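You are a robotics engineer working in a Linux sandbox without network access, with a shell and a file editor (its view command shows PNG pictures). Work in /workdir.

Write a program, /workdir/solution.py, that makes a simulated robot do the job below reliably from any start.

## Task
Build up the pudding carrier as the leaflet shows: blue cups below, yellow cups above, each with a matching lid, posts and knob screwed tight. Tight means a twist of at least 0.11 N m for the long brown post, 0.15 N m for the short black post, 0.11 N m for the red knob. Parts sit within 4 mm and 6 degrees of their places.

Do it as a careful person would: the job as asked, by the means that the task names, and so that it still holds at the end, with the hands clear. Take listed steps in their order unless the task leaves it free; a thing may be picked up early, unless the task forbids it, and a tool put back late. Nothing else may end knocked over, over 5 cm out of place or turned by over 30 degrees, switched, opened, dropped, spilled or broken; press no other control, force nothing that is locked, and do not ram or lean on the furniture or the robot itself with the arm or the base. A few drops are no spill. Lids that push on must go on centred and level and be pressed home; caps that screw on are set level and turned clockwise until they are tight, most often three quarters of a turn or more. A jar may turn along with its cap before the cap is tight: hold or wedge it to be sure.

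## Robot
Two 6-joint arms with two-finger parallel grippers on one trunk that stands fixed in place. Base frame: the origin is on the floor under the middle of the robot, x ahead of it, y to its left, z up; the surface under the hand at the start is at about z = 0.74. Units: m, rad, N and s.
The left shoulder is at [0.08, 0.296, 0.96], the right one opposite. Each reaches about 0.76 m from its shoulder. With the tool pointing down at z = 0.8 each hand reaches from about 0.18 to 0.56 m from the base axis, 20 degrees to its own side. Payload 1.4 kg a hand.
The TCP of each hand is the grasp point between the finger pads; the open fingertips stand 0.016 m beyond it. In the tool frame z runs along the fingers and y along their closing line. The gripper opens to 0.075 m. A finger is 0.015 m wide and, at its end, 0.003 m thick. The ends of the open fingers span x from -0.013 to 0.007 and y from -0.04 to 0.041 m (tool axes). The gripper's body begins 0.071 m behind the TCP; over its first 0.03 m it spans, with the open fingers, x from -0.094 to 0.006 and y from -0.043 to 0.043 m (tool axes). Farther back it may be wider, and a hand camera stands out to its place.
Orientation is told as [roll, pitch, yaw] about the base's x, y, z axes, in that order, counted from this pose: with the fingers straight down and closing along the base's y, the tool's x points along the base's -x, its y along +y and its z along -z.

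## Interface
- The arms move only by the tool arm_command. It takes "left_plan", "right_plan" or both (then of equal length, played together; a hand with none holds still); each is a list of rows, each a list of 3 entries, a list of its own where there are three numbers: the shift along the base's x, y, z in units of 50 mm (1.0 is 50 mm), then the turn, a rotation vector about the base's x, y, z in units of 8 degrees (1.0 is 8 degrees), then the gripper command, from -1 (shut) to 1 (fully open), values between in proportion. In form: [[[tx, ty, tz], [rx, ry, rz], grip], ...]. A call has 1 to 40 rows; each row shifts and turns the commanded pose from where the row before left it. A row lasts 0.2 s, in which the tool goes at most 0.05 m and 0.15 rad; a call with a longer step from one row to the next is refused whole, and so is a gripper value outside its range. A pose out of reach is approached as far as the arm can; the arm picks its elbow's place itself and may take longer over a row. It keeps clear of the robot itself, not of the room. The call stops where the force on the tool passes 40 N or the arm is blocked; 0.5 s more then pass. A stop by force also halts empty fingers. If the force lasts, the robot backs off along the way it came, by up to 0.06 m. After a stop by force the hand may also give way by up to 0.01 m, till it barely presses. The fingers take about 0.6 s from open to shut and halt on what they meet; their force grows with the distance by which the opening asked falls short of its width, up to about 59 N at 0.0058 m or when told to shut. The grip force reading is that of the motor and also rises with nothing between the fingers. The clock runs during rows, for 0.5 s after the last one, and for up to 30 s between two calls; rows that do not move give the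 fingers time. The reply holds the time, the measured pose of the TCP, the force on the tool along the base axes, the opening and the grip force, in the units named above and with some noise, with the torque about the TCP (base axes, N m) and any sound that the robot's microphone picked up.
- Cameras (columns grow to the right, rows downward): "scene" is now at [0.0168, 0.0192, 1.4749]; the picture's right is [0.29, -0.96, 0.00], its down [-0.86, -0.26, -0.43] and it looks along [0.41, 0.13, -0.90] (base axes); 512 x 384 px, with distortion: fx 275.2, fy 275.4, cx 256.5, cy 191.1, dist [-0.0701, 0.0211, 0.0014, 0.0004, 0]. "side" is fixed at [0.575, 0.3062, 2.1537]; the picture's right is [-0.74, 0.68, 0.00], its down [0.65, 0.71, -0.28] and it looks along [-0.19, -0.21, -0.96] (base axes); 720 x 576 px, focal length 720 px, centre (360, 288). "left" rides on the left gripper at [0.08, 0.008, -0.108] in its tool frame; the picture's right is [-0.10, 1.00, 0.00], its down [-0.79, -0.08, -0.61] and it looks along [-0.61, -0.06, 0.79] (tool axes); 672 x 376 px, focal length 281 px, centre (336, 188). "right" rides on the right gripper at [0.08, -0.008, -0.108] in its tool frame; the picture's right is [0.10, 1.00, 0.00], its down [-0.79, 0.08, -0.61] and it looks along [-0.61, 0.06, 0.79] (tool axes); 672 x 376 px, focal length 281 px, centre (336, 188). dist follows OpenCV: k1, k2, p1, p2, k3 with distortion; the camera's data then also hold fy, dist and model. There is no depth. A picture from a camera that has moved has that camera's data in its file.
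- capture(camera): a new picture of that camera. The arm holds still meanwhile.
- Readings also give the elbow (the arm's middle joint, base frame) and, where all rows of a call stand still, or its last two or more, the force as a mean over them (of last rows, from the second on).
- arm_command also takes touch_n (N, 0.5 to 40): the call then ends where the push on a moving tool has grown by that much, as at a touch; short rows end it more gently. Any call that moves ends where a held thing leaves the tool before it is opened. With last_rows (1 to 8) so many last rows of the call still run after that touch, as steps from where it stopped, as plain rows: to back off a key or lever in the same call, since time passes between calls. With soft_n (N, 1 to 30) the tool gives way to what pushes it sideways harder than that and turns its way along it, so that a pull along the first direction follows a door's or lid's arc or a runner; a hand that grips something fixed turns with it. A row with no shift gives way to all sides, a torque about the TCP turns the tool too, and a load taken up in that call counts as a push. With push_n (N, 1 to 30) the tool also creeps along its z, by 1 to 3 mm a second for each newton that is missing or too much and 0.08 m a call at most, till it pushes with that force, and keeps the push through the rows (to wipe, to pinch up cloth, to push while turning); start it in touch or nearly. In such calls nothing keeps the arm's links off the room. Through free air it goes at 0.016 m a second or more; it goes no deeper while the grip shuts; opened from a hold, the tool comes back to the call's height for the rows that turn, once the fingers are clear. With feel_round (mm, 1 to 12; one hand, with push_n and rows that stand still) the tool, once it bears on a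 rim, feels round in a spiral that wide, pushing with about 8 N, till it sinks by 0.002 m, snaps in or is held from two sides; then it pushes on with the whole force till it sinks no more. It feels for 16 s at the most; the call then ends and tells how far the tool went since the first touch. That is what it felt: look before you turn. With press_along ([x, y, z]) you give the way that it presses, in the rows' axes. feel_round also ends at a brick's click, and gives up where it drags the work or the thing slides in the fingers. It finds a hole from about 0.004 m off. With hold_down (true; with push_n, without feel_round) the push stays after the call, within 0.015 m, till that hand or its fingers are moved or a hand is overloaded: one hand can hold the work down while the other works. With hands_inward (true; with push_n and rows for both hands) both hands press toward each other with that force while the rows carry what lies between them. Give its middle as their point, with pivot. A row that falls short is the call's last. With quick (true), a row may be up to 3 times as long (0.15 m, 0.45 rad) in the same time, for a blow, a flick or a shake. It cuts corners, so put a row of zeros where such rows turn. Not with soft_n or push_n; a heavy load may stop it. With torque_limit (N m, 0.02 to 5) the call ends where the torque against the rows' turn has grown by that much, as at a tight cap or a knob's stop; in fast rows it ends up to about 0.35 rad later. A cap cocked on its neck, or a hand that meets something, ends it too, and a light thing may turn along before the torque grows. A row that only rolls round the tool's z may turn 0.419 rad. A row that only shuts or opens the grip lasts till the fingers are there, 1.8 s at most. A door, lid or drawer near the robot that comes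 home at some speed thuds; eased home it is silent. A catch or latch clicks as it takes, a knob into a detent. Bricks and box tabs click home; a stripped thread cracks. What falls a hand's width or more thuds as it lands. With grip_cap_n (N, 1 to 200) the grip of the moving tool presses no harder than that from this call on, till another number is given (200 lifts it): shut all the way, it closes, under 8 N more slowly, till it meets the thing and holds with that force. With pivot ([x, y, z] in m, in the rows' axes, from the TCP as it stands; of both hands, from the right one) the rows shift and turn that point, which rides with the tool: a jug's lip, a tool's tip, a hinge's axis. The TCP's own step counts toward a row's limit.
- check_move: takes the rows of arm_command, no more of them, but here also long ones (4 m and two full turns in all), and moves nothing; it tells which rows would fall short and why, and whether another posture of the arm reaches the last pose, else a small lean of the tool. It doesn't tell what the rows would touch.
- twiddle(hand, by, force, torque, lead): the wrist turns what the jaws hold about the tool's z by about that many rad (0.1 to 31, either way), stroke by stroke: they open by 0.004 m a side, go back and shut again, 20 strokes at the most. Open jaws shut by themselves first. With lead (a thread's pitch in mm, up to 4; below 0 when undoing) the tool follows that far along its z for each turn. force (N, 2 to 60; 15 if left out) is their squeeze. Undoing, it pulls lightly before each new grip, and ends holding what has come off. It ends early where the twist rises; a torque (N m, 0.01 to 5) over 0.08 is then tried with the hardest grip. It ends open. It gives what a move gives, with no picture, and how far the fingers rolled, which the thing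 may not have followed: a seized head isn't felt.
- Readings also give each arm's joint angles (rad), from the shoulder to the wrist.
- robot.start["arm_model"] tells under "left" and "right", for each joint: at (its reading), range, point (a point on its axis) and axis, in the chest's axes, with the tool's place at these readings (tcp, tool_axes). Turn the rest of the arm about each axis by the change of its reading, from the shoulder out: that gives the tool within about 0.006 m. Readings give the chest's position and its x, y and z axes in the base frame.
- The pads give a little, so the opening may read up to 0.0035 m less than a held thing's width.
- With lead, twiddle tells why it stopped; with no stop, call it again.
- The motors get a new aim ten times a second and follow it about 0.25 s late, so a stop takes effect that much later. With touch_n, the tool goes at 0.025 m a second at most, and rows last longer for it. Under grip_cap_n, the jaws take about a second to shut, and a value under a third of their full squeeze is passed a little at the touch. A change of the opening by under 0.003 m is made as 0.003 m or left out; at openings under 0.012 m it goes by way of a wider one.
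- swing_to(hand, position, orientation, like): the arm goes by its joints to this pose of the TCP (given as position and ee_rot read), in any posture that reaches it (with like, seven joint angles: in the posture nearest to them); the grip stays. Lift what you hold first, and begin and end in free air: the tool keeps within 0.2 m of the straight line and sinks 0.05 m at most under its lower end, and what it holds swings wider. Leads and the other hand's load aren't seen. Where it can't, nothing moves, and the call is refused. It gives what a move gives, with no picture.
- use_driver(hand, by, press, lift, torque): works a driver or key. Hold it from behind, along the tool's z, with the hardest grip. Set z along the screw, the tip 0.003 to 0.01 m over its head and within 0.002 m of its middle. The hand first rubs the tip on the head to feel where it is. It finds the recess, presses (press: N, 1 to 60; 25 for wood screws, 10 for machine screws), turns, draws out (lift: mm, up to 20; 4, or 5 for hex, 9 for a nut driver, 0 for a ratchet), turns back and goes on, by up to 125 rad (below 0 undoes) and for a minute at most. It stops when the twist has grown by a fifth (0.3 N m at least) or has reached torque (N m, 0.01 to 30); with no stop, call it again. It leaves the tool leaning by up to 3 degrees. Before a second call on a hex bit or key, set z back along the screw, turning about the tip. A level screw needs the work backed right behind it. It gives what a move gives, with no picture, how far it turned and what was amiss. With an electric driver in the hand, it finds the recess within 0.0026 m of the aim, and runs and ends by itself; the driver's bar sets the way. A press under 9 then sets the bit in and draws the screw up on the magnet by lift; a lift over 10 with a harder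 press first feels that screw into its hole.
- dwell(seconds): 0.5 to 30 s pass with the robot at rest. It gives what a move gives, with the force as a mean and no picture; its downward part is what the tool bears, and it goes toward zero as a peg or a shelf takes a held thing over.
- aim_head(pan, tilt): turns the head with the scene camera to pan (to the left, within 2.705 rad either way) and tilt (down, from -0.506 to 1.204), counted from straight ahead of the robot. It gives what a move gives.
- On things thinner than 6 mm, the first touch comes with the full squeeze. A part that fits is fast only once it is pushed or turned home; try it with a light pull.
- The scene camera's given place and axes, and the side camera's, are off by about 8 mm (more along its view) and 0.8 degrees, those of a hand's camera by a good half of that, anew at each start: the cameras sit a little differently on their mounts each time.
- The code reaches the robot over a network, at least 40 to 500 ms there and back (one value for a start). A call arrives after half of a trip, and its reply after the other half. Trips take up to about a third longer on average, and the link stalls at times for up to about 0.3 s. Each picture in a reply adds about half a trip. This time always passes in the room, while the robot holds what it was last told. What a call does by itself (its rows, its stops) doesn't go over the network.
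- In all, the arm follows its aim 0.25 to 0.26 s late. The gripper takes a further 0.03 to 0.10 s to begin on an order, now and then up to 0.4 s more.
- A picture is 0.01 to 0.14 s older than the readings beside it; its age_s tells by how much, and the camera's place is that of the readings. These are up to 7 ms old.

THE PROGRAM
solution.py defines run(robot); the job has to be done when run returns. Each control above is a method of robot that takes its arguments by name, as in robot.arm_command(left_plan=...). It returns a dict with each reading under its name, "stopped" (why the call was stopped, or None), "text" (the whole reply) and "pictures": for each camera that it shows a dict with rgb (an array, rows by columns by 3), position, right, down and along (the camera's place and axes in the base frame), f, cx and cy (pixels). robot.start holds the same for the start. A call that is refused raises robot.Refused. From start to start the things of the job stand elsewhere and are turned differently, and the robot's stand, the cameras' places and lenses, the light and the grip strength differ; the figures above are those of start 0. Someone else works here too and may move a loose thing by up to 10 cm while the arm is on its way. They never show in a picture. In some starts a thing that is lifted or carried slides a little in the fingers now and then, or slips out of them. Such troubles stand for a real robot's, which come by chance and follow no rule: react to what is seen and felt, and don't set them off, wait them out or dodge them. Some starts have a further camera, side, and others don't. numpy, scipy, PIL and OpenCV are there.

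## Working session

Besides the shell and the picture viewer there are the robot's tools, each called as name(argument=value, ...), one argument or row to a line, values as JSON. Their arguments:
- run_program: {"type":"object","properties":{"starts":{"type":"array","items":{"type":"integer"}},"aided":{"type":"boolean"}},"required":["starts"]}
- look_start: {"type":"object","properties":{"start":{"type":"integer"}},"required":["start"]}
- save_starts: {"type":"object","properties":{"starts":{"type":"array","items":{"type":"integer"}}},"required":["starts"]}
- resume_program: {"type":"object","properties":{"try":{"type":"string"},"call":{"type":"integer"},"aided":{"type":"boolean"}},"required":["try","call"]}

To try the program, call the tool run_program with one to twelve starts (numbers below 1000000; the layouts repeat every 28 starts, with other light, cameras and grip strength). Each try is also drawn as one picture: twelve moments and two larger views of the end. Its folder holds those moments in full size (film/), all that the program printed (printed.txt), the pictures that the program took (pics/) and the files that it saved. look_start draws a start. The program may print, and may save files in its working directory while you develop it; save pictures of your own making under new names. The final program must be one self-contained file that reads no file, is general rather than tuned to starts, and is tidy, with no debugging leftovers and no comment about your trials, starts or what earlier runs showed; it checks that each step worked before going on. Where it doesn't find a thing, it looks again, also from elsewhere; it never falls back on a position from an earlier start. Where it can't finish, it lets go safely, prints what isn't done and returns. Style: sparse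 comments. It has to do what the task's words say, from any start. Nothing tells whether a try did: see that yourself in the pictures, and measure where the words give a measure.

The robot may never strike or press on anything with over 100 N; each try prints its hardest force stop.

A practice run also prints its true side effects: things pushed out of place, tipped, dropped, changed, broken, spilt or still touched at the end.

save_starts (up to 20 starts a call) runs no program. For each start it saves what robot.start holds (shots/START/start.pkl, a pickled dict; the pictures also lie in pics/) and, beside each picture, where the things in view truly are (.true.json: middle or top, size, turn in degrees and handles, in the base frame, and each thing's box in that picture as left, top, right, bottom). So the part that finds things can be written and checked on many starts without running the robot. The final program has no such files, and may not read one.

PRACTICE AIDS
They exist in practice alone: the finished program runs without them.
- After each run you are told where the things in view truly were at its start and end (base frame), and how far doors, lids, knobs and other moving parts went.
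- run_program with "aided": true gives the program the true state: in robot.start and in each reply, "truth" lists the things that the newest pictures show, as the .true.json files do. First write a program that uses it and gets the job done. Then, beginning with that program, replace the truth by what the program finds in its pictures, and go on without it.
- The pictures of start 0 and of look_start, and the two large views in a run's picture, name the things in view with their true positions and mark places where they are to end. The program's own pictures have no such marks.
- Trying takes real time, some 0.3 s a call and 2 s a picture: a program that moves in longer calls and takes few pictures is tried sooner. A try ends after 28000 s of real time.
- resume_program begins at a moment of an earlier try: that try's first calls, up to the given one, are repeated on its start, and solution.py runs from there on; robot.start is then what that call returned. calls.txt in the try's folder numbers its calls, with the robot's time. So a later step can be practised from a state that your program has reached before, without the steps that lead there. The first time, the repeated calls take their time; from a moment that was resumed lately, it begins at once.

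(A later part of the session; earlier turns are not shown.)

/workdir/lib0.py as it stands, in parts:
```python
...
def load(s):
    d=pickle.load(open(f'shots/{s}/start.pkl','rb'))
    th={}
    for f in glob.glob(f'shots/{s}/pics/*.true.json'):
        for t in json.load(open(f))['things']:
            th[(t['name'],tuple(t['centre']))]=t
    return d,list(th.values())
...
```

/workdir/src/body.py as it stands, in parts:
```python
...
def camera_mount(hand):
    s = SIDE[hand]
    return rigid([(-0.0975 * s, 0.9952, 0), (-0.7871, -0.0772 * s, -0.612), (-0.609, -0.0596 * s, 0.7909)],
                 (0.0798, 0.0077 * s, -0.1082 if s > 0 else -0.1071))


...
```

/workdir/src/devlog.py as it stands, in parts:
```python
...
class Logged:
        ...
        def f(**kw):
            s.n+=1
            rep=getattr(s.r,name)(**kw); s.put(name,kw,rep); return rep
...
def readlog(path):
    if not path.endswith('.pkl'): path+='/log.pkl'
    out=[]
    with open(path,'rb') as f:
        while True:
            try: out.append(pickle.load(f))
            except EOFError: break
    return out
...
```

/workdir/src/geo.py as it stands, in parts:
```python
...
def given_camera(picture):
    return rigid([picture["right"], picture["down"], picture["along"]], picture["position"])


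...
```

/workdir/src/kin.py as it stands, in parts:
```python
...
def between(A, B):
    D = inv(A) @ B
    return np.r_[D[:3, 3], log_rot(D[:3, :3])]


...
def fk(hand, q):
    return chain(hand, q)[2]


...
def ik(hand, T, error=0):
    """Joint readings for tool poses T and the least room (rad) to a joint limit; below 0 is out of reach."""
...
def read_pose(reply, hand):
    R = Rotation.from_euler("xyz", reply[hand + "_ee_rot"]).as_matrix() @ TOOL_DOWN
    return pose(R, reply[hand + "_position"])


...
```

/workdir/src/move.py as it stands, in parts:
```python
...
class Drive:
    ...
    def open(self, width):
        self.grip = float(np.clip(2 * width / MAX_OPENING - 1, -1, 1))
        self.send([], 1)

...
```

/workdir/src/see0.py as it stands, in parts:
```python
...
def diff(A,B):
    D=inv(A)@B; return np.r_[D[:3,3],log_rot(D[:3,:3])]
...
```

```bash
cd /workdir/src; cat handle.py screw.py job.py dev.py devlog.py devview.py; cat ../m.py ../ed.py ../solution.py
```

```text
from look import *


def gap_between(A, B):
    """How far apart two poses of a round thing are, and by what angle their axes differ."""
    return np.linalg.norm(A[:3, 3] - B[:3, 3]), np.arccos(np.clip(A[:3, 2] @ B[:3, 2], -1, 1))


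class Handler(Scout):
    """Takes things up and sets them down."""

    def refind(self, thing, camera):
        """Looks at a thing again; it may turn out to lie elsewhere."""
        middle = thing.middle
        self.look(camera)
        if thing in self.world.things:
            return thing
        near = [t for t in self.world.of(thing.kind.name) if not t.placed and np.linalg.norm(t.middle - middle) < 0.13]
        if not near:
            raise Setback(f"the {thing.kind.name} has gone from its place")
        return min(near, key=lambda t: np.linalg.norm(t.middle - middle))

    def take(self, thing, route):
        """Takes a thing up by the first leg of route(thing); gives the hand, the thing and the pose to leave it in."""
        grips = self.planner.grips[thing.kind.name]
        for _ in range(5):
            leg, planned = route(thing), thing.pose
            if leg is None:
                raise Setback(f"the {thing.kind.name} can't be gripped where it lies")
            cost, hand, grip, turn, leave = leg
            say("take", thing.kind.name, hand, thing.middle, "cost", cost, "slant", grips.slants[grip] / DEGREE, "tilt", tilt_of(thing.pose) / DEGREE)  #dev
            drive, hold = self.drives[hand], grips.poses[grip, turn]
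            self.park(other_than(hand))
            self.travel(hand, drive.arm.joints(backed(thing.pose @ hold, STAND_OFF))[0], opening_for(grips.widths[grip]))
            for distance in (0.022, 0):
                seen = self.refind(thing, hand)
                shift, lean = gap_between(seen.pose, planned)
                if seen is not thing or shift > 0.012 or lean > 0.25:
                    thing = seen
                    if not distance:
                        drive.go(backed(drive.arm.tool, 0.03))
                    break
                drive.go(backed(thing.pose @ hold, distance))
            else:
                self.grasp(drive, thing, hold, grips.widths[grip])
                return hand, thing, leave
        raise Setback(f"the {thing.kind.name} doesn't stay where it is")

    def grasp(self, drive, thing, hold, width):
        world, arm = self.world, drive.arm
        left = drive.home_in(thing.pose @ hold, within=(0.002, 0.002, 0.0015), tries=3)
        held = drive.close(thing.kind.force)
        say("  closed", held * 1000, "left", left * 1000)  #dev
        world.hand_over(thing, arm)
        self.centre_in_hand(thing, hold)
        if not -0.005 < held - width < 0.003:
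            self.let_go(drive, thing, opening_for(width))
            raise Setback(f"the grip missed the {thing.kind.name}")
        drive.go(self.planner.lifted(drive.hand, arm.tool))
        self.check_hold(drive, thing, held)

    def centre_in_hand(self, thing, hold):
        """The shutting fingers shift a thing to their middle and square it to their pads."""
        band = np.array([0, 0, apply(hold, (0, 0, 0.006))[2]])
        point, axis = apply(thing.T, band), thing.T[:3, 2]
        R = exp_rot(np.cross(axis, unit(axis * (1, 0, 1)))) @ thing.T[:3, :3]
        thing.T = pose(R, point * (1, 0, 1) - R @ band)
        lever = adjoint(pose(None, band))
        self.world.P[thing.slot, thing.slot] += lever @ spread_of(0.0012, [0.04, 0.04, 0.04 * bool(thing.kind.folds)]) @ lever.T

    def check_hold(self, drive, thing, width):
        """Measures how a thing sits in the hand, and that it still does."""
        self.look(drive.hand)
        if thing.seen_at != self.world.clock and drive.arm.width < width - 0.004:
            self.world.forget(thing)
            raise Setback(f"the {thing.kind.name} has slipped from the fingers")
        say("  in hand", thing.seen_at == self.world.clock, getattr(thing.fit, "score", 0), between(np.eye(4), thing.T) * 1000, np.sqrt(np.diag(self.world.spread(thing, drive.arm))) * 1000)  #dev

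    def let_go(self, drive, thing, width, parent=None):
        drive.open(width)
        self.world.hand_over(thing, parent)
        self.world.loosen(thing, 0.0012, [0.025, 0.025, 0.025 * bool(thing.kind.folds)])
        drive.go(backed(drive.arm.tool, 0.045))

    def hover(self, hand, thing, site, height):
        """Brings a held thing over the pose site(); gives a function for the tool's pose with the thing some height over it."""
        drive, width = self.drives[hand], self.world.arms[hand].width
        goal = self.planner.leaving(hand, thing, site(), height)
        if goal is None:
            raise Setback(f"the {thing.kind.name} can't be set down as it is held")
        turn = inv(site()) @ goal

        def tool(height):
            return shifted(site() @ turn, height * UP) @ inv(thing.T)

        self.travel(hand, drive.arm.joints(tool(height))[0])
        self.check_hold(drive, thing, width)
        return tool

    def set_down(self, hand, thing, site, rim=0.0, parent=None):
        """Lowers a held thing to the pose site(), past a rim of some height, and lets go."""
        drive, width = self.drives[hand], self.world.arms[hand].width
        tool = self.hover(hand, thing, site, rim + 0.022)
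        within = (0.001, 0.001, 0.0012) if parent else (0.005, 0.005, 0.0012)
        for _ in range(3):
            drive.go(tool(rim + 0.005))
            self.check_hold(drive, thing, width)
            if rim:
                drive.home_in(tool(rim + 0.004), thing.T[:3, 3], (0.002, 0.002, 0.003), 3)
            drive.go(tool(0.0005), SLOW)
            left = drive.home_in(tool(0.0005), thing.T[:3, 3], within, 5)
            say("  down", left * 1000)  #dev
            if left[2] > -0.003:
                self.let_go(drive, thing, opening_for(width), parent)
                return
        raise Setback(f"the {thing.kind.name} doesn't go down into its place")
from handle import *

TURNING, TIGHTENING = (0.03, 0.11), (0.008, 0.025)


class Fitter(Handler):
    """Slides parts over studs and screws them tight."""

    @property
    def base(self):
        return self.world.of("base")[0]

    def jostled(self, shift, turn):
        """The base isn't fixed: whatever touches the carrier may move it."""
        self.world.loosen(self.base, [shift, shift, 0], [0, 0, turn])

    def slide_on(self, hand, thing, site, tip, rest, parent):
        """Lowers a held thing over a stud whose tip is that high over the pose site(), to the height rest, and lets go."""
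        drive, width = self.drives[hand], self.world.arms[hand].width
        tool = self.hover(hand, thing, site, tip + 0.018)
        for _ in range(6):
            drive.go(tool(tip + 0.005))
            self.check_hold(drive, thing, width)
            left = drive.home_in(tool(tip + 0.003), thing.T[:3, 3], (0.0009, 0.0009, 0.0025), 6)
            say("  over", left * 1000, np.sqrt(np.diag(self.world.spread(thing, parent))) * 1000)  #dev
            drive.go(tool(rest - 0.004), SLOW)
            self.jostled(0.001, 0.005)
            short = (thing.pose - site())[:3, 3]
            say("  slid", short * 1000)  #dev
            if short[2] < rest + 0.003:
                self.let_go(drive, thing, opening_for(width), parent)
                return
        raise Setback(f"the {thing.kind.name} doesn't go over its stud")

    def screw(self, thing, site, twist, force):
        """Turns a thing down its stud stroke by stroke, till it stands a twist with the fingers' force."""
        world, (height, width) = self.world, thing.kind.grips[0]
        way = self.planner.strokes(thing, height, width)
        if not way:
            raise Setback(f"there is no room to turn the {thing.kind.name}")
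        hand, first, span = way
        say("screw", thing.kind.name, hand, span / DEGREE, 180 - tilt_of(first) / DEGREE)  #dev
        drive, arm, opening = self.drives[hand], world.arms[hand], width + 0.014
        first = shifted(first, -thing.pose[:3, 3])

        def swing(start, end, speed, drift=0.0, **options):
            T = shifted(swung(first, (0, 0, 0), -np.linspace(start, end, 30)), thing.pose[:3, 3] + np.linspace(0, 1, 30)[:, None] * drift)
            return drive.follow(arm.joints(T)[0], speed=speed, **options)

        def angle():
            return -log_rot(arm.tool[:3, :3] @ first[:3, :3].T)[2] if span < 3 else 0

        self.park(other_than(hand))
        self.travel(hand, arm.joints(backed(shifted(first, thing.pose[:3, 3]), STAND_OFF))[0], opening)
        self.look(hand)
        drive.go(shifted(first, thing.pose[:3, 3]))
        turned, proofs = 0.0, 0
        for _ in range(45):
            self.look(hand, [t for t in world.things if t.placed or t is self.base])
            drive.home_in(shifted(first, thing.pose[:3, 3]), within=(0.0015, 0.0015, 0.002), tries=3)
            snug = proofs > 0
            drive.close(force if snug else 0.5 * force)
            homeward = np.clip((self.planner.home - self.base.pose[:3, 3]) * (1, 1, 0), -0.002, 0.002)
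            if snug:
                stopped = swing(0, 0.4, TIGHTENING, torque_limit=twist, may_stop=True)
            else:
                stopped = swing(0, span, TURNING, homeward, torque_limit=0.06, may_stop=True)
            reached = angle()
            turned += reached
            say("  stroke", snug, reached / DEGREE, turned / DEGREE, stopped and stopped[:70], "Tz", drive.reply[hand + "_torque"][2], drive.reply[hand + "_grip_force"], "gap", (thing.pose - site())[:3, 3] * 1000, "base", (self.base.pose[:2, 3] - self.planner.home[:2]) * 1000, np.arctan2(self.base.pose[1, 0], self.base.pose[0, 0]) / DEGREE)  #dev
            proofs = proofs + 1 if stopped and "torque" in stopped else 0
            drive.open(opening)
            self.jostled(0.0015, 0.06 if snug else 0.02)
            world.loosen(thing, [0.0002, 0.0002, 0.0004], [0.003, 0.003, 0])
            self.look(hand, [t for t in world.things if t.placed or t is self.base])
            if proofs == 3:
                drive.go(backed(arm.tool, 0.045))
                return
            swing(reached, 0, BRISK)
        raise Setback(f"the {thing.kind.name} doesn't come tight")
from screw import *

RINGS = [np.r_[centre, 0] / 1000 for centre in RING_CENTRES]


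class Job(Fitter):
    def seat(self, parent, offset):
        return lambda: parent.pose @ pose(None, offset)

    def bring(self, name, site):
        """Gets a loose thing of some kind into a hand, held so that it can be left at the pose site()."""
        for _ in range(5):
            loose = [t for t in self.world.of(name) if t.parent is None and t.sightings]
            if not loose:
                self.search(name)
                continue
            goal = site()
            routes = [(self.planner.route(t, goal) or (np.inf,))[0] for t in loose]
            hand, thing, leave = self.take(loose[np.argmin(routes)], lambda t: self.planner.route(t, goal))
            if leave is goal:
                return hand, thing
            self.set_down(hand, thing, lambda: leave)
            self.look(hand)
        raise Setback(f"the {name} can't be got into the right grip")

    def check(self, hand, thing, site):
        self.look(hand)
        say("  set", thing.kind.name, thing.seen_at == self.world.clock, thing.fit.score, (thing.pose - site())[:3, 3] * 1000, between(site(), thing.pose)[3:] / DEGREE if thing.kind.folds else gap_between(thing.pose, site())[1] / DEGREE)  #dev

    def put(self, name, parent, offset, rim):
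        site = self.seat(parent, offset)
        hand, thing = self.bring(name, site)
        self.set_down(hand, thing, site, rim, parent)
        self.jostled(0.0005, 0.005)
        self.check(hand, thing, site)
        return thing

    def mount(self, name, parent, offset, tip, rest):
        site = self.seat(parent, offset)
        hand, thing = self.bring(name, site)
        self.slide_on(hand, thing, site, tip, rest, parent)
        self.check(hand, thing, site)
        return thing

    def fill(self, colour, plate, level):
        rings = sorted(RINGS, key=lambda ring: -apply(plate.pose, ring)[0])
        cups = []
        for ring in rings:
            cups.append(self.put(colour + " cup", plate, ring + level * UP, 0.0065))
            self.robot.checkpoint(self)  #dev
        for cup in cups:
            self.put(colour + " lid", cup, 0.036 * UP, 0.006)
            self.robot.checkpoint(self)  #dev

    def fasten(self, name, level, twist, force):
        thing = self.mount(name, self.base, level * UP, 0.012, 0.0037)
        self.robot.checkpoint(self)  #dev
        self.screw(thing, self.seat(self.base, level * UP), twist, force)
        self.robot.checkpoint(self)  #dev

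    def build(self):
        self.survey()
        self.robot.checkpoint(self)  #dev
        self.fasten("long post", 0.013, 0.15, 32)
        self.fill("blue", self.base, 0.013)
        tier = self.mount("tier", self.base, 0.085 * UP, 0.032, 0.0)
        self.robot.checkpoint(self)  #dev
        self.fill("yellow", tier, 0.003)
        self.fasten("short post", 0.105, 0.19, 40)
        self.fasten("knob", 0.169, 0.15, 24)
        for hand in SIDE:
            self.park(hand)
import os, json, traceback
from devview import *
import devview
class Dev(Logged):
    t=0
    def __init__(s,robot):
        super().__init__(robot); devview.CLOCK[0]=s; os.makedirs('o',exist_ok=True); s.truth=None
    def put(s,name,kw,rep):
        s.t=rep.get('time_s',s.t); s.truth=rep.get('truth') or getattr(s,'truth',None); super().put(name,kw,rep)
    def drawn(s,W,view):
        cv2.imwrite('o/%04d.jpg'%s.n,overlay(W,view),[cv2.IMWRITE_JPEG_QUALITY,88])
    def checkpoint(s,job,tag=''):
        job.robot=None
        for d in job.drives.values(): d.robot=None
        P=job.planner; keep=P.grips,P.skins; P.grips=P.skins=None; L=job.world.lenses; job.world.lenses={}
        pickle.dump(job,open('cp_%04d.pkl'%s.n,'wb')); P.grips,P.skins=keep; job.world.lenses=L
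        s.attach(job); say('checkpoint',tag)
    def attach(s,job):
        job.robot=s
        for d in job.drives.values(): d.robot=s
    def restore(s,run,n):
        job=pickle.load(open('/workdir/runs/%s/cp_%04d.pkl'%(run,n),'rb')); s.n=n; s.attach(job)
        P=type(job.planner)(job.world); job.planner.grips,job.planner.skins=P.grips,P.skins
        for t in job.world.things: t.kind=KINDS[t.kind.name]; t.shape=t.kind.shape
        return job
    def report(s,W):
        if s.truth:
            out,extra=compare(W,s.truth)
            say('truth:',' '.join('%s %s'%(n[:2]+n.split()[-1][:1],'MISSING' if d is None else '(%.0f %.0f %.0f %.0f)%d'%(*d,tl,b.sightings)) for n,d,tl,t,b in out),'extra',[(t.kind.name,t.middle.round(2).tolist(),t.sightings) for t in extra])
import pickle, time, cv2, numpy as np
class Logged:
    def __init__(s, robot):
        s.r=robot; s.start=robot.start; s.Refused=robot.Refused; s.f=open('log.pkl','wb'); s.n=0
        s.put('start',{},robot.start)
    def put(s,name,kw,rep):
        d=dict(rep)
        d['pictures']={c:{**p,'rgb':cv2.imencode('.png',p['rgb'])[1]} for c,p in rep.get('pictures',{}).items()}
        pickle.dump((name,kw,d),s.f); s.f.flush()
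    def note(s,tag,**kw):
        pickle.dump(('note:'+tag,kw,{}),s.f); s.f.flush()
    def __getattr__(s,name):
        def f(**kw):
            s.n+=1
            rep=getattr(s.r,name)(**kw); s.put(name,kw,rep); return rep
        return f
def readlog(path):
    if not path.endswith('.pkl'): path+='/log.pkl'
    out=[]
    with open(path,'rb') as f:
        while True:
            try: out.append(pickle.load(f))
            except EOFError: break
    return out
def pic(p):
    return {**p,'rgb':cv2.imdecode(p['rgb'],1)} if p['rgb'].ndim<3 else p
from world import *
from devlog import *
def overlay(W,view,s=1,gamma=.7,things=None):
    im=cv2.resize((255*(view.rgb[...,::-1]/255)**gamma).astype(np.uint8),None,fx=s,fy=s,interpolation=cv2.INTER_CUBIC)
    c=cv2.resize((view.cover<8).astype(np.uint8),im.shape[1::-1],interpolation=cv2.INTER_NEAREST); im[(c!=cv2.erode(c,np.ones((2,2))))]=(255,255,0)
    back=inv(view.camera.pose)
    for t in things or W.things:
        T=back@t.pose
        if apply(T,t.shape.middle)[2]<.03: continue
        e=view.edges(t.shape,T,W.others(view,t,T))
        for u in e.uv:
            x,y=np.round((u+.5)*s-.5).astype(int); im[y:y+1+(s>1.5),x:x+1+(s>1.5)]=(0,255,0) if t.seen_at==W.clock else (255,0,255)
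    return im[::-1,::-1].copy() if view.rgb.shape[1]==672 else im
NAMES={'blue cup lid':'blue lid','yellow cup lid':'yellow lid','blue pudding cup':'blue cup','yellow pudding cup':'yellow cup','long brown post':'long post','short black post':'short post','red knob':'knob','upper tier':'tier'}
def compare(W,truth):
    out=[];used=set()
    for t in truth:
        n=NAMES.get(t['name']); c=np.array(t['centre']); L=W.of(n)
        b=min(L,key=lambda x:np.linalg.norm(x.middle-c)) if L else None
        if b is None or np.linalg.norm(b.middle-c)>.04: out.append((n,None,None,t,None)); continue
        used.add(b); out.append((n,(b.middle-c)*1000,np.degrees(tilt_of(b.pose))-t['tilt'],t,b))
    return out,[t for t in W.things if t not in used and t.kind.name!='base']
def feed(W,rep,cmd=None):
    for h in SIDE:
        q=ik(h,read_pose(rep,h))[0]; lag=ik(h,cmd[h])[0]-q if cmd and h in cmd else np.zeros(6)
        W.move_arm(h,q,lag,rep[h+'_grip_width'])
CLOCK=[None]
def say(*a):
    def f(x):
        if isinstance(x,np.ndarray): return np.array2string(x,precision=3 if np.abs(x).max()<2 and x.size==3 else 1,suppress_small=True,max_line_width=200)
        if isinstance(x,(float,np.floating)): return '%.2f'%x
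        return str(x)
    r=CLOCK[0]
    with open('dev.txt','a') as o: print(('%d|%.0f'%(r.n,r.t) if r else ''),*map(f,a),file=o)
import sys,cv2,numpy as np
# m.py run cols scale n n n ... -> v/m.png montage of overlays
run,cols,sc=sys.argv[1],int(sys.argv[2]),float(sys.argv[3]); ims=[]
for n in sys.argv[4:]:
    r=run
    if ':' in n: r,n=n.split(':')
    im=cv2.imread('runs/%s/o/%04d.jpg'%(r,int(n))); im=cv2.resize(im,(int(672*sc),int(376*sc)),interpolation=cv2.INTER_AREA if sc<1 else cv2.INTER_CUBIC); cv2.putText(im,n,(4,16),0,.55,(255,255,255),2); ims.append(im)
while len(ims)%cols: ims.append(0*ims[0])
cv2.imwrite('v/m.png',np.vstack([np.hstack(ims[i:i+cols]) for i in range(0,len(ims),cols)]))
def sub(path,*pairs):
    path='/workdir/src/'+path; s=open(path).read()
    for a,b in zip(pairs[::2],pairs[1::2]):
        assert s.count(a)==1,(s.count(a),a)
        s=s.replace(a,b)
    open(path,'w').write(s)
import sys; sys.path.insert(0,'/workdir/src')
from job import *
from dev import *
def run(robot):
    robot=Dev(robot); J=Job(robot)
    try:
        J.build()
    except Exception:
        say(traceback.format_exc())
```

View /workdir/start0/pics/000_scene.png

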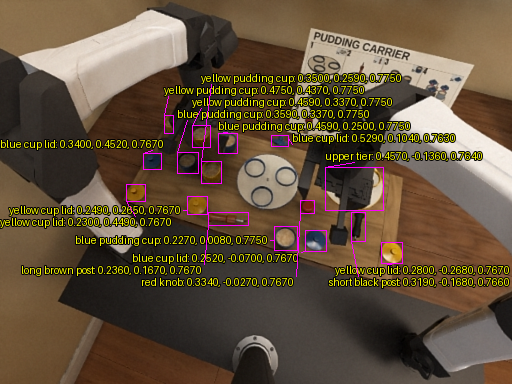

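```bash
cd /workdir; cat runs/014_start18/dev.txt | cut -c1-230 | tail -75; ls runs/014_start18 | head -30
```

```text
223|405 take blue cup left [0.642 0.38  0.768] cost 4.48 slant 60.00 tilt 28.24
229|421   closed 54.60 left [0.634 1.016 0.102]
231|422   in hand True 0.80 [   24.2     0.2    15.9  -275.7 -2087.3   158.1] [ 0.7  0.5  0.5 11.8 15.8 68.3]
233|428   in hand True 0.57 [   24.1     0.3    16.2  -278.8 -2084.4   161.8] [ 0.6  0.4  0.4  9.  12.4 68.2]
235|430   in hand False 0.57 [   24.1     0.4    16.2  -278.8 -2084.4   161.8] [ 0.6  0.4  0.4  9.  12.4 68.2]
236|431   down [-0.74  -0.555  0.221]
239|434 take blue cup right [ 0.418 -0.138  0.774] cost 0.16 slant 30.00 tilt 0.43
243|444 take blue cup left [ 0.344 -0.07   0.775] cost 0.09 slant 20.00 tilt 0.11
250|458   closed 53.90 left [ 1.688 -0.759  0.224]
252|459   in hand False 0.63 [    7.5     0.1    26.2 -2741.2 -1141.3   483.2] [ 1.6  1.6  1.3 40.3 40.3  7.7]
254|463   in hand False 0.63 [    7.5     0.1    26.2 -2741.4 -1141.    483.2] [ 1.6  1.6  1.3 40.3 40.3  7.7]
256|464   in hand False 0.63 [    7.5     0.1    26.2 -2741.4 -1141.1   483.3] [ 1.6  1.6  1.3 40.3 40.3  7.7]
262|470   down [-0.481  0.178 -0.107]
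265|473   set blue cup True 0.70 [ 1.792  0.022 -0.992] 0.32
265|473 checkpoint 
265|473 take blue cup left [0.64  0.121 0.768] cost 0.81 slant 60.00 tilt 27.20
275|486   closed 54.60 left [ 2.5 -0.9  3.3]
277|487   in hand True 0.79 [   21.9     0.6    18.   -263.2 -2079.7   162.7] [ 0.7  0.5  0.4 11.7 16.3  6.4]
279|491   in hand False 0.79 [   21.9     0.6    17.9  -263.4 -2079.6   162.8] [ 0.7  0.5  0.4 11.7 16.3  6.4]
281|493   in hand True 0.58 [   22.      0.6    18.   -263.  -2078.4   164. ] [ 0.7  0.4  0.4  9.7 13.7  6.4]
290|503   down [ 2.  -0.8  1.2]
293|505   set blue cup False 0.58 [-0.339  0.361  0.368] 0.42
293|505 checkpoint 
293|505 take blue lid left [0.45  0.28  0.767] cost 0.57 slant 20.00 tilt 0.16
302|521   closed 15.00 left [0.693 0.531 1.314]
304|522   in hand True 0.97 [    6.6     0.3    28.8   362.4 -2782.4   -59.9] [ 0.7  0.4  0.6 11.  14.   7.7]
306|525   in hand True 0.86 [    6.5     0.3    29.    363.  -2784.1   -57.6] [ 0.6  0.3  0.6  8.5 10.6  7.7]
308|526   in hand True 0.88 [    6.5     0.2    29.    363.1 -2785.8   -57.6] [0.5 0.3 0.5 7.2 8.9 7.7]
314|532   down [ 0.656 -0.289 -0.246]
317|534   set blue lid True 0.92 [-0.689  0.032  0.682] 0.83
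317|534 checkpoint 
317|534 take blue lid right [ 0.49  -0.327  0.767] cost 0.57 slant 20.00 tilt 0.35
328|550   closed 14.70 left [ 1.8 -0.9  2.3]
330|551   in hand True 0.86 [    7.9    -0.     29.7 -1424.1 -2465.2   231.7] [ 0.6  0.8  0.8 13.2 12.3  8. ]
332|556   in hand True 0.96 [    8.1     0.     29.4 -1424.9 -2466.6   228.7] [0.5 0.7 0.8 9.8 9.8 8. ]
334|557   in hand True 0.95 [    8.3     0.1    29.2 -1425.  -2467.2   229.1] [0.5 0.6 0.7 8.3 8.6 8. ]
343|565   down [1.5 2.1 0.1]
346|568   set blue lid True 0.84 [-1.5 -2.6 -0.2] 1.18
346|568 checkpoint 
346|568 take blue lid left [0.448 0.414 0.767] cost 0.50 slant 0.00 tilt 0.10
356|582   closed 15.00 left [-1.565  0.085  0.261]
358|584   in hand True 0.81 [    1.2     0.1    29.1   -10.9 -3124.9    -1.9] [ 0.5  0.4  0.8 19.4 16.9  7.9]
360|587   in hand True 0.79 [    1.3     0.1    29.2   -11.3 -3131.1    -9.2] [ 0.4  0.3  0.7 16.4 12.9  7.9]
362|589   in hand True 0.83 [    1.3     0.1    29.3   -11.3 -3137.6   -13.9] [ 0.4  0.3  0.6 13.5 10.6  7.9]
369|595   down [ 0.7  0.2 -5. ]
371|596   in hand True 0.85 [    1.3     0.1    29.4   -11.5 -3138.7   -13.6] [ 0.3  0.3  0.5 12.   9.4  7.9]
380|604   down [-0.3  0.5 -5.5]
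382|605   in hand True 0.81 [    1.3     0.1    29.3   -11.7 -3140.6   -13.9] [ 0.3  0.3  0.5 11.1  8.5  7.9]
391|613   down [-5.2 -4.7 -2.9]
392|614 Traceback (most recent call last):
  File "solution.py", line 7, in run
    J.build()
    ~~~~~~~^^
  File "/workdir/src/job.py", line 65, in build
    self.fill("blue", self.base, 0.013)
    ~~~~~~~~~^^^^^^^^^^^^^^^^^^^^^^^^^^
  File "/workdir/src/job.py", line 52, in fill
    self.put(colour + " lid", cup, 0.036 * UP, 0.006)
    ~~~~~~~~^^^^^^^^^^^^^^^^^^^^^^^^^^^^^^^^^^^^^^^^^
  File "/workdir/src/job.py", line 33, in put
    self.set_down(hand, thing, site, rim, parent)
    ~~~~~~~~~~~~~^^^^^^^^^^^^^^^^^^^^^^^^^^^^^^^^
  File "/workdir/src/handle.py", line 114, in set_down
    self.let_go(drive, thing, opening_for(width), parent)
    ~~~~~~~~~~~^^^^^^^^^^^^^^^^^^^^^^^^^^^^^^^^^^^^^^^^^^
  File "/workdir/src/handle.py", line 83, in let_go
    drive.go(backed(drive.arm.tool, 0.045))
    ~~~~~~~~^^^^^^^^^^^^^^^^^^^^^^^^^^^^^^^
  File "/workdir/src/move.py", line 81, in go
    return self.follow(self.straight(T), speed=speed, **options)
                       ~~~~~~~~~~~~~^^^
  File "/workdir/src/move.py", line 77, in straight
    raise Setback(f"the {self.hand} arm can't reach that far")
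move.Setback: the left arm can't reach that far

calls.txt
cp_0038.pkl
cp_0057.pkl
cp_0197.pkl
cp_0223.pkl
cp_0265.pkl
cp_0293.pkl
cp_0317.pkl
cp_0346.pkl
dev.txt
film
film.png
log.pkl
o
pics
printed.txt
solution.py
```

```bash
cd /workdir; cat > t_n1.py <<'E'
import sys; sys.path.insert(0,'src')
from devlog import *
np.set_printoptions(precision=1,suppress=True,linewidth=200)
N=[]
for r in sys.argv[1:]:
    L=readlog('runs/'+r); n=0
    for name,kw,rep in L:
        if name=='note:nudge': N.append((r,n,kw))
        elif not name.startswith('note') and name!='start': n+=1
print(len(N))
for r,n,k in N:
    if r.endswith('18') and 266<n<345: print(n,'left',k['left']*1000,'step',k['step'][:3]*1000,'got',k['got']*1000,'lead',k['lead']*1000,k['stuck'][:3]*1)
E
python3 t_n1.py 014_start0 014_start18
```

```text
158
272 left [-2.7 -0.9 -4.2] step [-2.6  3.6  5.8] got [ -1.4 -10.   40.9 -23.8   1.   -1.3] lead [ -4.4  25.6 -28.9  24.6  -3.1   9. ] [0 0 0]
273 left [ 1.  -1.3  1.9] step [-1.5 -0.  -3.9] got [-0.1  5.9 -5.9  4.6 -0.5  6.1] lead [-4.7 19.7 -4.2 20.  -2.6  2.8] [0 0 0]
274 left [ 1.5 -1.1  3.6] step [-0.  -4.1 -3.3] got [-1.2 -5.1  5.9  1.1  3.6  2.8] lead [ -3.5 -11.1 -15.4  18.9  -6.2   0. ] [0 0 0]
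282 left [ 1.7 -3.9  5.3] step [-5.1 -8.6 -4.6] got [-4.9 -5.  -9.4 -1.8  2.3  2.7] lead [ -3.4 -15.6  -1.4  -4.   -3.7   3.1] [0 0 0]
283 left [-1.8 -0.8  0.7] step [-3.6 -3.6  3.9] got [ 0.2 -5.9  4.2 -3.4 -2.  -1. ] lead [-7.  -9.8  5.9 -0.5 -1.7  4.1] [0 0 0]
284 left [-2.2 -0.7 -1.5] step [-3.9  0.   2.7] got [-0.6 -2.2  6.1 -2.9 -1.2 -0.8] lead [-9.6 -8.8  2.9  2.4 -0.6  4.9] [1 0 0]
286 left [ 2.2 -1.8  1.3] step [-0.   1.8 -7.5] got [ 2.5  3.2 -5.9  1.6 -2.1 -1.3] lead [-8.  10.7 -7.8 -0.6  1.6  5.9] [0 0 0]
287 left [ 0.7 -1.9  1.5] step [-2.8 -1.6 -2.9] got [-0.4 -2.9 -3.9  6.9  3.7  2.4] lead [ -5.6 -10.8  -5.3  -7.6  -2.2   3.5] [0 0 0]
288 left [-0.1 -1.3  0.5] step [-2.7 -0.  -1.1] got [-3.1 -3.9 -2.5 -0.7  2.  -0.3] lead [-4.7 -6.9 -4.8 -6.9 -4.2  3.7] [1 0 0]
289 left [-1.4  0.3 -2. ] step [-1.2  3.4  1.7] got [-0.2  1.2 10.3 -9.4 -1.8  0. ] lead [-4.3 14.3 -2.5  2.6 -2.4  3.7] [0 0 0]
290 left [ 0.9 -0.7 -0.6] step [-0.   4.5 -4.7] got [-1.6  4.9  0.7 -2.4  2.2  1.3] lead [ -2.7  13.1 -11.6   5.   -4.6   2.4] [0 1 0]
300 left [-3.3  1.6 -3.8] step [3.1 6.1 5.9] got [ 2.3  1.6  2.4 -6.6 -2.9  1.4] lead [ 4.1 16.5  9.7  1.4 -3.  -5.5] [0 0 0]
301 left [-4.1  1.1 -3. ] step [0.  2.4 8.9] got [-0.2  6.6  7.4  4.2  1.9  1.5] lead [ 4.2 11.8  7.7 -2.7 -4.9 -7. ] [0 1 0]
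309 left [-2.2  1.4 -2.6] step [0.  0.  6.9] got [ 0.2 -1.1  6.9 -9.4 -1.5  0. ] lead [-3.6 10.7  6.2 -0.3  5.6  5.6] [0 0 0]
310 left [-2.6  1.7 -1.5] step [ 0.  -0.   9.4] got [ -0.9  -0.6  23.5 -11.9   3.2   0.9] lead [-2.7 11.2 -7.9 11.7  2.4  4.7] [0 0 0]
311 left [ 1.1 -0.1  4.6] step [ 0.  -8.7  0. ] got [ 0.6 -5.9  4.5 -2.7 -1.2 -0.6] lead [ -3.3 -14.9  -7.8  14.3   3.6   5.3] [0 0 0]
313 left [-2.4  1.1 -3.9] step [-0.   4.4  6. ] got [-0.8  4.   1.8  5.3  1.5  1.7] lead [-1.4 12.5 10.4 -3.9 -0.8  3.4] [0 0 0]
314 left [-0.2  0.3 -1.3] step [ 0.   2.7 -0. ] got [ 0.6 -1.7  7.  -4.2 -0.6  1.3] lead [-2.  16.5  3.4  0.3 -0.2  2.1] [0 0 0]
325 left [-1.6 -1.8 -2.7] step [-4.1  5.4  0. ] got [-3.2  1.7 -0.5  0.2  1.5  4.5] lead [-4.2 15.8 -6.6 -5.   2.7  4.4] [0 0 0]
326 left [-1.2 -0.5 -2.1] step [-0.   4.2  0. ] got [ 0.9  0.4  1.5 -6.8 -1.8 -1.5] lead [-5.2 18.8 -8.1  1.8  4.5  5.9] [0 1 0]
327 left [-2.3 -0.7 -1.7] step [-0.   0.   5.1] got [ 0.5  3.  12.3 -3.7 -0.9  0.1] lead [-5.7 15.8 -0.9  5.5  5.4  5.8] [0 0 0]
335 left [-0.4  0.8 -3.8] step [ 1.6  8.4 -3.7] got [  2.6  14.3 -15.6   0.9   0.7  -1.3] lead [ 2.2  6.2  5.8 -6.   3.1 -3.9] [0 0 0]
336 left [-0.8 -1.8 -0.6] step [-1.9 -0.   6. ] got [ -4.2  -2.1  23.  -12.9   1.   -0.8] lead [ -0.9  10.6 -10.8   6.9   2.2  -3.1] [0 0 0]
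337 left [1.1 0.1 4.4] step [-0.  -8.1  0. ] got [ 1.7 -8.9  6.8 -3.9 -1.1  0.4] lead [ -3.5 -11.2 -13.1  10.8   3.2  -3.5] [0 0 0]
339 left [-0.6 -0.6  1. ] step [-0.  -4.8  5.1] got [  1.7 -15.7  26.4 -10.6  -4.5  -1.6] lead [ -3.4  -1.1 -15.1  20.9  -2.7   5.5] [0 0 0]
340 left [1.7 0.6 0.7] step [-1.   2.4 -6.7] got [-1.5 -1.9  7.6 -5.8  1.8 -0.5] lead [ -2.7  16.4 -20.5  26.7  -4.5   6. ] [0 0 0]
341 left [1.8 1.2 1.4] step [-0.   1.6 -7.7] got [ 0.5  0.2 -7.3  7.2 -3.5  1.4] lead [ -3.2  17.7 -19.5  18.5  -1.    4.5] [0 1 1]
342 left [ 1.4  1.4 -0.3] step [ 0.   5.6 -9. ] got [-0.1  0.4  0.   3.5  1.5 -1.8] lead [ -3.1  21.9 -15.3  15.   -2.5   6.4] [0 1 0]
343 left [ 2.4  1.7 -0.1] step [  0.    7.4 -13.2] got [ -1.3  14.8 -27.9  20.2   0.6   1.2] lead [-1.8 13.   2.1 -5.1 -3.1  5.1] [0 1 1]
```

```bash
cd /workdir; cat > t_n2.py <<'E'
import sys; sys.path.insert(0,'src')
from devlog import *
from kin import *
np.set_printoptions(precision=1,suppress=True,linewidth=200)
L=readlog('runs/014_start18'); n=0; D=[]
for name,kw,rep in L:
    if not name.startswith('note') and name!='start': n+=1
    if name=='arm_command':
        h='left' if 'left_plan' in kw else 'right'
        q=ik(h,read_pose(rep,h))[0]; j=np.array(rep[h+'_joint angles'])[[0,1,3,4,5,6]]
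        D.append(q-j)
        if 306<n<315 or 334<n<344: print(n,h,np.round(j*1000).astype(int),(q-j)*1000,np.array(rep[h+'_position'])*1000,np.array(rep[h+'_ee_rot'])*1000, (fk(h,j)[:3,3]-rep[h+'_position'])*1000)
D=np.array(D); print(np.median(D,0)*1000,D.std(0)*1000)
print(rep.keys() if 'text' not in rep else rep['text'][:1500])
E
python3 t_n2.py
```

```text
307 left [ 438  874 1114  876 1637    0] [ -876.2     3.     -4.2     1.8 -1571.      0.2] [512.5 100.1 841.9] [  66. -277. -438.] [-119.3  539.2  170.5]
309 left [ 438  874 1119  866 1635    0] [ -875.4     0.3    -0.7    -0.1 -1571.2    -0.5] [513.2  99.8 841.1] [  64. -283. -438.] [-119.8  539.6  169.6]
310 left [ 438  873 1143  853 1637    0] [ -876.3     0.8    -1.2     1.  -1569.9     0.3] [509.7 101.5 835.3] [  67. -272. -438.] [-118.2  537.   170.5]
311 left [ 438  869 1145  853 1637    0] [ -875.7    -1.1     1.3    -1.7 -1571.1    -0.3] [509.8 101.6 836.9] [  66. -276. -438.] [-118.7  536.7  170.1]
312 left [ 436  871 1155  826 1637    0] [ -872.8    -0.2    -0.3     0.2 -1571.8     0.7] [512.9 100.5 833.9] [  65. -290. -436.] [-120.4  537.5  169.4]
313 left [ 438  874 1159  831 1637    3] [ -875.5     0.7    -2.5     0.5 -1570.3    -0.6] [510.7 101.3 831.4] [  66. -279. -435.] [-119.5  537.1  169.7]
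314 left [ 436  873 1164  827 1637    3] [ -872.9     0.1    -0.5     0.3 -1570.9     0.7] [510.  101.8 830.4] [  65. -278. -433.] [-118.5  535.7  169.9]
335 right [ 614 1021  840  976 1555   26] [    0.4     2.7    -4.2     1.6 -1539.9   -51.2] [488.9   7.  842.7] [  23. -304.  588.] [-133.7  104.5  155.3]
336 right [ 611 1019  862  962 1555   28] [   -0.8     2.6    -3.2     2.7 -1538.9   -54. ] [488.    3.9 837.7] [  24. -296.  583.] [-132.5  106.1  155.7]
337 right [ 611 1012  866  960 1555   26] [    0.8     0.6    -0.3     0.8 -1540.    -51.6] [487.8   4.6 840.4] [  23. -302.  585.] [-132.7  105.1  155.3]
338 right [ 609 1011  908  913 1557   24] [   -0.5     0.4    -3.      0.8 -1541.8   -48.3] [489.8   3.8 831.4] [  23. -311.  583.] [-134.4  104.9  154.5]
339 right [ 609  995  934  902 1559   24] [    1.1     0.6    -2.6     1.1 -1548.3   -49.8] [487.6   2.5 832.2] [  19. -311.  583.] [-134.3  104.8  155.1]
340 right [ 609  993  939  897 1559   26] [   -0.3     0.8     0.      0.4 -1546.5   -52.4] [487.5   1.9 831.2] [  21. -311.  581.] [-134.4  105.3  155.7]
341 right [ 609  995  930  906 1560   26] [    0.2    -1.      1.7    -1.4 -1551.    -50.9] [487.9   1.7 832.9] [  17. -311.  583.] [-134.5  105.6  155.5]
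342 right [ 609  995  930  908 1560   26] [    0.     -0.7     1.8     0.1 -1549.5   -52.7] [487.    1.4 832.6] [  19. -307.  581.] [-133.8  105.8  155.8]
343 right [ 607 1007  908  927 1560   26] [    0.7     2.1    -4.1     1.2 -1548.9   -51.5] [488.    1.3 832.4] [  19. -300.  581.] [-133.  106.  156.]
[-1016.4     0.3    -0.3     0.2 -1570.8    -0. ] [554.1   1.2   2.    1.5 148.6 431.1]
time_s: 614.5
left_position: [0.4371, 0.0649, 0.8388]
left_ee_rot: [0.073, 0.096, -0.527]
left_force: [-1.5, 5.1, 5.2]
left_mean force: [-1.61, 6.58, 6.7]
left_torque: [0.01, 0.01, 0.14]
left_grip_width: 0.0333
left_grip_force: 2.4
left_joint angles: [0.578, 1.138, 0.0, 0.661, 1.44, 1.639, 0.051]
left_elbow: [0.2779, 0.1581, 1.071]
right_position: [0.2604, -0.3583, 1.0174]
right_ee_rot: [-0.003, -0.021, 0.005]
right_force: [0.0, 0.3, -0.5]
right_mean force: [-0.42, 0.36, -0.8]
right_torque: [0.02, -0.02, 0.02]
right_grip_width: 0.0325
right_grip_force: 0.1
right_joint angles: [-0.234, -0.089, 0.0, 1.759, 1.45, 1.569, -0.239]
right_elbow: [0.0559, -0.299, 1.2229]
left joints allow a turn about the tool's z of: [2.094, -1.92]
chest position: [-0.0004, -0.0, 0.9599]
chest axes: [[1.0, 0.0, 0.0001], [0.0, 1.0, -0.0001], [-0.0001, 0.0001, 1.0]]
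head pan, tilt: [0.0, 1.051]
```

```bash
cd /workdir; cat > t_n3.py <<'E'
import sys; sys.path.insert(0,'src')
from devlog import *
from body import *
np.set_printoptions(precision=2,suppress=True,linewidth=200)
for run in ('014_start18','014_start0'):
  L=readlog('runs/'+run)
  for h in SIDE:
    J=[];Q=[];C=[];CJ=[]
    for name,kw,rep in L:
        if name=='arm_command':
            j=np.array(rep[h+'_joint angles'])[[0,1,3,4,5,6]]; q=ik(h,read_pose(rep,h))[0]
            if h+'_plan' in kw: J.append(j); Q.append(q)
        if name=='capture' and kw['camera']==h:
            p=rep['pictures'][h]; C.append(ik(h,given_camera(p)@inv(camera_mount(h)))[0]); CJ.append(q)
    J,Q,C,CJ=map(np.array,(J,Q,C,CJ))
    steps=np.arange(1.1,4,0.0005)/1000
    for nm,A in (('joint',J),('pose',Q),('cam',C)):
        out=[]
        for k in range(6):
            v=np.unique(A[:,k].round(5)) if nm!='joint' else np.unique(A[:,k])
            s=np.abs(np.exp(2j*np.pi*v[:,None]/steps).mean(0)); out.append('%.3f(%.2f)'%(steps[s.argmax()]*1000,s.max()))
        print(run,h,nm,len(A),*out)
    print('  cam-pose sd',(C-CJ).std(0)*1000)
print(p['position'],p['right'])
E
python3 t_n3.py
```

```text
014_start18 left joint 256 2.342(0.56) 2.342(0.57) 2.342(0.50) 1.745(0.51) 2.341(0.55) 2.341(0.52)
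014_start18 left pose 256 3.522(0.19) 2.972(0.19) 2.188(0.18) 1.135(0.21) 3.089(0.20) 1.562(0.17)
014_start18 left cam 85 1.116(0.27) 1.878(0.35) 1.785(0.32) 1.938(0.32) 3.665(0.29) 2.576(0.30)
  cam-pose sd [0.68 1.52 2.77 2.23 1.21 0.92]
014_start18 right joint 35 1.745(0.59) 1.745(0.65) 2.341(0.49) 2.341(0.59) 1.737(0.61) 2.043(0.57)
014_start18 right pose 35 1.288(0.47) 1.627(0.45) 3.285(0.48) 1.177(0.52) 1.472(0.36) 1.339(0.38)
014_start18 right cam 14 1.389(0.67) 3.025(0.63) 1.431(0.72) 2.213(0.75) 2.866(0.69) 3.428(0.85)
  cam-pose sd [0.97 3.08 5.56 2.89 1.   0.79]
014_start0 left joint 169 2.341(0.54) 2.341(0.60) 2.341(0.53) 2.340(0.53) 1.749(0.58) 2.341(0.55)
014_start0 left pose 169 1.466(0.18) 3.831(0.23) 3.435(0.22) 1.475(0.28) 1.159(0.15) 1.371(0.24)
014_start0 left cam 69 1.144(0.35) 2.779(0.29) 1.961(0.37) 2.193(0.31) 1.377(0.25) 2.045(0.33)
  cam-pose sd [0.56 1.06 1.55 1.4  0.62 0.84]
014_start0 right joint 26 2.341(0.69) 2.328(0.61) 2.342(0.61) 1.745(0.62) 1.745(0.71) 2.422(0.59)
014_start0 right pose 26 1.326(0.55) 1.445(0.55) 1.199(0.50) 2.062(0.47) 1.644(0.45) 1.114(0.46)
014_start0 right cam 12 2.642(0.75) 2.775(0.75) 2.632(0.72) 1.297(0.79) 1.121(0.75) 2.697(0.74)
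  cam-pose sd [0.67 1.46 2.4  2.63 1.09 1.76]
[0.45 0.01 0.98] [ 0.84  0.54 -0.02]
```

```bash
cd /workdir; cat > t_n4.py <<'E'
import sys; sys.path.insert(0,'src')
from devlog import *
from body import *
np.set_printoptions(precision=1,suppress=True,linewidth=200)
L=readlog('runs/014_start18'); n=0
P=[]
for name,kw,rep in L:
    if not name.startswith('note') and name!='start': n+=1
    if name=='arm_command' and 60<n<190:
        h='right' if 'left_plan' in kw else 'left'
        P.append(np.r_[rep[h+'_position'],rep[h+'_ee_rot'],np.array(rep[h+'_joint angles'])[[0,1,3,4,5,6]]])
P=np.array(P)*1000; print(h,len(P)); print(P[:12]); print(np.diff(P,axis=0).std(0)/2**.5)
n=0
for name,kw,rep in L:
    if not name.startswith('note') and name!='start': n+=1
    if name=='arm_command': last=rep
    if name=='capture' and kw['camera'] in SIDE and 300<n<345:
        h=kw['camera']; p=rep['pictures'][h]; T=given_camera(p)@inv(camera_mount(h)); 
        j=np.array(last[h+'_joint angles'])[[0,1,3,4,5,6]]; 
        print(n,h,between(read_pose(last,h),T)*1000,'cam-j',(ik(h,T)[0]-j)[1:4]*1000,'pose-j',(ik(h,read_pose(last,h))[0]-j)[1:4]*1000,{k:v for k,v in p.items() if k in('age_s',)})
print([repr(p[k]) for k in ('position','right','down')])
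E
python3 t_n4.py
```

```text
right 98
[[ 259.  -358.7 1011.2    5.    -3.    -2.  -243.   -80.  1778.  1442.  1564.  -239. ]
 [ 259.  -358.7 1011.2    5.    -3.    -2.  -243.   -80.  1778.  1442.  1564.  -239. ]
 [ 259.  -358.7 1011.3    5.    -3.    -2.  -243.   -80.  1777.  1442.  1564.  -239. ]
 [ 259.1 -358.7 1011.3    5.    -3.    -2.  -243.   -80.  1777.  1442.  1564.  -239. ]
 [ 259.1 -358.7 1011.3    5.    -3.    -2.  -241.   -80.  1777.  1442.  1564.  -239. ]
 [ 259.2 -358.7 1011.6    5.    -5.    -2.  -241.   -80.  1777.  1442.  1564.  -239. ]
 [ 259.2 -358.7 1011.6    5.    -5.    -2.  -241.   -80.  1777.  1442.  1564.  -239. ]
 [ 259.2 -358.8 1011.7    5.    -5.    -2.  -241.   -80.  1777.  1442.  1566.  -239. ]
 [ 259.3 -358.7 1011.7    5.    -5.    -2.  -241.   -80.  1777.  1442.  1566.  -239. ]
 [ 259.3 -358.7 1011.8    5.    -5.    -2.  -241.   -80.  1777.  1442.  1566.  -239. ]
 [ 259.3 -358.7 1011.8    5.    -5.    -2.  -241.   -80.  1777.  1442.  1566.  -239. ]
 [ 259.3 -358.7 1011.8    5.    -7.    -2.  -241.   -82.  1777.  1442.  1566.  -239. ]]
[0.  0.  0.  0.1 0.3 0.2 0.4 0.2 0.2 0.  0.2 0.3]
304 left [-0.5 -0.2 -0.5  0.3 -1.2 -0.1] cam-j [-1.9  0.6 -1. ] pose-j [-1.   1.8 -1.9] {'age_s': 0.106}
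306 left [-0.4  0.1 -0.2 -0.5 -2.9  0.4] cam-j [-1.8  1.3 -2.2] pose-j [ 0.4 -1.6  1.4] {'age_s': 0.089}
308 left [-0.4  0.2 -0.2  0.6 -2.5  0.1] cam-j [ 1.5 -2.7 -0.7] pose-j [ 3.  -4.2  1.8] {'age_s': 0.085}
317 left [-0.4  0.3 -0.1 -1.3 -1.2 -0.1] cam-j [ 0.8 -0.2 -1.9] pose-j [ 0.6  0.7 -1.4] {'age_s': 0.093}
321 right [-0.6 -1.1 -0.2  0.3 -0.8  1.8] cam-j [-4.6  6.2 -3.1] pose-j [-0.9  1.7 -1.6] {'age_s': 0.09}
323 right [-0.7 -1.  -0.1 -1.3 -0.8  2.3] cam-j [-5.2  5.9 -4.6] pose-j [-0.9 -0.2 -0.5] {'age_s': 0.087}
330 right [-0.9 -0.9  0.1 -0.4 -1.1  2.7] cam-j [-4.5  5.6 -5.8] pose-j [-1.9  1.5 -2.7] {'age_s': 0.112}
332 right [ 1.  -0.7 -0.7  2.  -1.9 -0.5] cam-j [-10.7  19.2 -10. ] pose-j [ 1.1 -1.7  0.9] {'age_s': 0.114}
334 right [ 0.9 -0.9 -0.8  0.2 -1.5  0.3] cam-j [-9.5 17.4 -9.3] pose-j [ 0.7 -0.5 -0.1] {'age_s': 0.107}
['array([ 0.4, -0.1,  0.9])', 'array([-0.6,  0.8, -0. ])', 'array([0.4, 0.4, 0.8])']
```

```bash
cd /workdir; cat > t_n5.py <<'E'
import sys,pickle; sys.path.insert(0,'src')
from body import *
np.set_printoptions(precision=1,suppress=True,linewidth=200)
for h in SIDE:
    D=[]
    for s in range(32):
        st=pickle.load(open('shots/%d/start.pkl'%s,'rb'))
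        D.append(between(camera_mount(h),inv(read_pose(st,h))@given_camera(st['pictures'][h]))*1000)
    D=np.array(D); print(h,D.mean(0),D.std(0),D[18])
from devlog import *
L=readlog('runs/014_start18'); n=0
for name,kw,rep in L:
    if not name.startswith('note') and name!='start': n+=1
    if name=='arm_command' and 327<n<347:
        h='right'; rows=kw.get('right_plan',[]); print(n,len(rows),rep['time_s'],np.array(rep[h+'_position'])*1000,np.array(rep[h+'_ee_rot'])*1000,'d',np.sum([r[0] for r in rows],0)*50,np.sum([r[1] for r in rows],0)*139.6, rep[h+'_force'])
    if name=='capture' and 327<n<347:
        T=given_camera(rep['pictures'][h])@inv(camera_mount(h)); print(n,'cap',T[:3,3]*1000,Rotation.from_matrix(T[:3,:3]@TOOL_DOWN).as_euler('xyz')*1000)
E
python3 t_n5.py
```

```text
left [ 0.1 -0.  -0.1 -0.  -0.1 -0.1] [0.2 0.2 0.2 1.1 0.9 1.4] [-0.   0.1 -0.1 -1.8 -0.1  0.1]
right [ 0.1  0.1  0.1 -0.  -0.2 -0.2] [0.8 0.7 0.9 1.2 1.1 1.1] [-0.9 -0.4 -0.4 -2.5 -1.4 -0.3]
328 2 549.9 [ 488.  -322.5  780.7] [  -12.  -318. -1073.] d [0. 0. 0.] [0. 0. 0.] [-0.5, -0.2, 3.0]
329 4 551.3 [ 485.6 -323.9  813.8] [  -14.  -318. -1073.] d [ 9.   0.  50.4] [ -1.4 -41.1   1.5] [2.4, 0.3, -2.5]
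330 cap [ 485.3 -325.1  814. ] [  -12.7  -319.2 -1075.8]
331 17 555.7 [488.9   0.  859.4] [  21. -293.  586.] d [ -3.5 326.5  31.9] [  33.2   35.6 1676.9] [1.2, -0.1, -0.5]
332 cap [488.3  -1.3 859.8] [  18.8 -294.9  586.4]
333 2 557.1 [488.5   5.9 845.1] [  22. -302.  587.] d [ -2.4   5.  -19.5] [ 4.8 -1.4 -5.5] [1.0, -0.3, 1.9]
334 cap [488.1   4.5 845.5] [  21.9 -303.5  586.7]
335 1 558.4 [488.9   7.  842.7] [  23. -304.  588.] d [2.6 1.2 2.6] [ 5.9 -8.3 -1.1] [-6.3, -4.6, -0.7]
336 1 559.2 [488.    3.9 837.7] [  24. -296.  583.] d [ 0.1 -4.7 -2.9] [-6.   8.5 -7.3] [4.5, 1.9, -0.1]
337 1 560.1 [487.8   4.6 840.4] [  23. -302.  585.] d [ 3.   2.1 15.5] [ 17.5 -25.2   0. ] [10.4, 7.5, -1.4]
338 2 561.1 [489.8   3.8 831.4] [  23. -311.  583.] d [ -1.2  -4.4 -25.1] [-26.2  16.1   3.8] [7.1, 6.2, 3.1]
339 1 561.9 [487.6   2.5 832.2] [  19. -311.  583.] d [-1.  -0.7 13.3] [  9. -13.   0.] [9.4, 6.1, -1.1]
340 1 562.7 [487.5   1.9 831.2] [  21. -311.  581.] d [-1.1 -1.3 -8.7] [-9.1 13.2 -0.8] [-4.9, -2.1, -1.0]
341 1 563.5 [487.9   1.7 832.9] [  17. -311.  583.] d [1.2 0.8 0.9] [ 2.6 -3.8  0. ] [-0.4, 0.3, 0.1]
342 1 564.3 [487.    1.4 832.6] [  19. -307.  581.] d [-0.8 -0.5 -2.6] [-3.3  4.7  0. ] [1.6, 1.5, 0.0]
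343 1 565.1 [488.    1.3 832.4] [  19. -300.  581.] d [ 1.7  1.2 -0. ] [ 2.6 -3.8  0. ] [-10.7, -6.5, -0.8]
344 1 566.5 [488.    1.5 832.2] [  19. -302.  581.] d [0. 0. 0.] [0. 0. 0.] [2.9, 1.9, 0.6]
345 5 568.1 [476.7  -7.6 876.1] [  18. -303.  581.] d [-12.7  -9.9  53.2] [ 6.6 -8.4 -1.2] [6.4, 3.9, -0.5]
346 cap [476.8  -8.9 876. ] [  16.4 -304.6  580.7]
```

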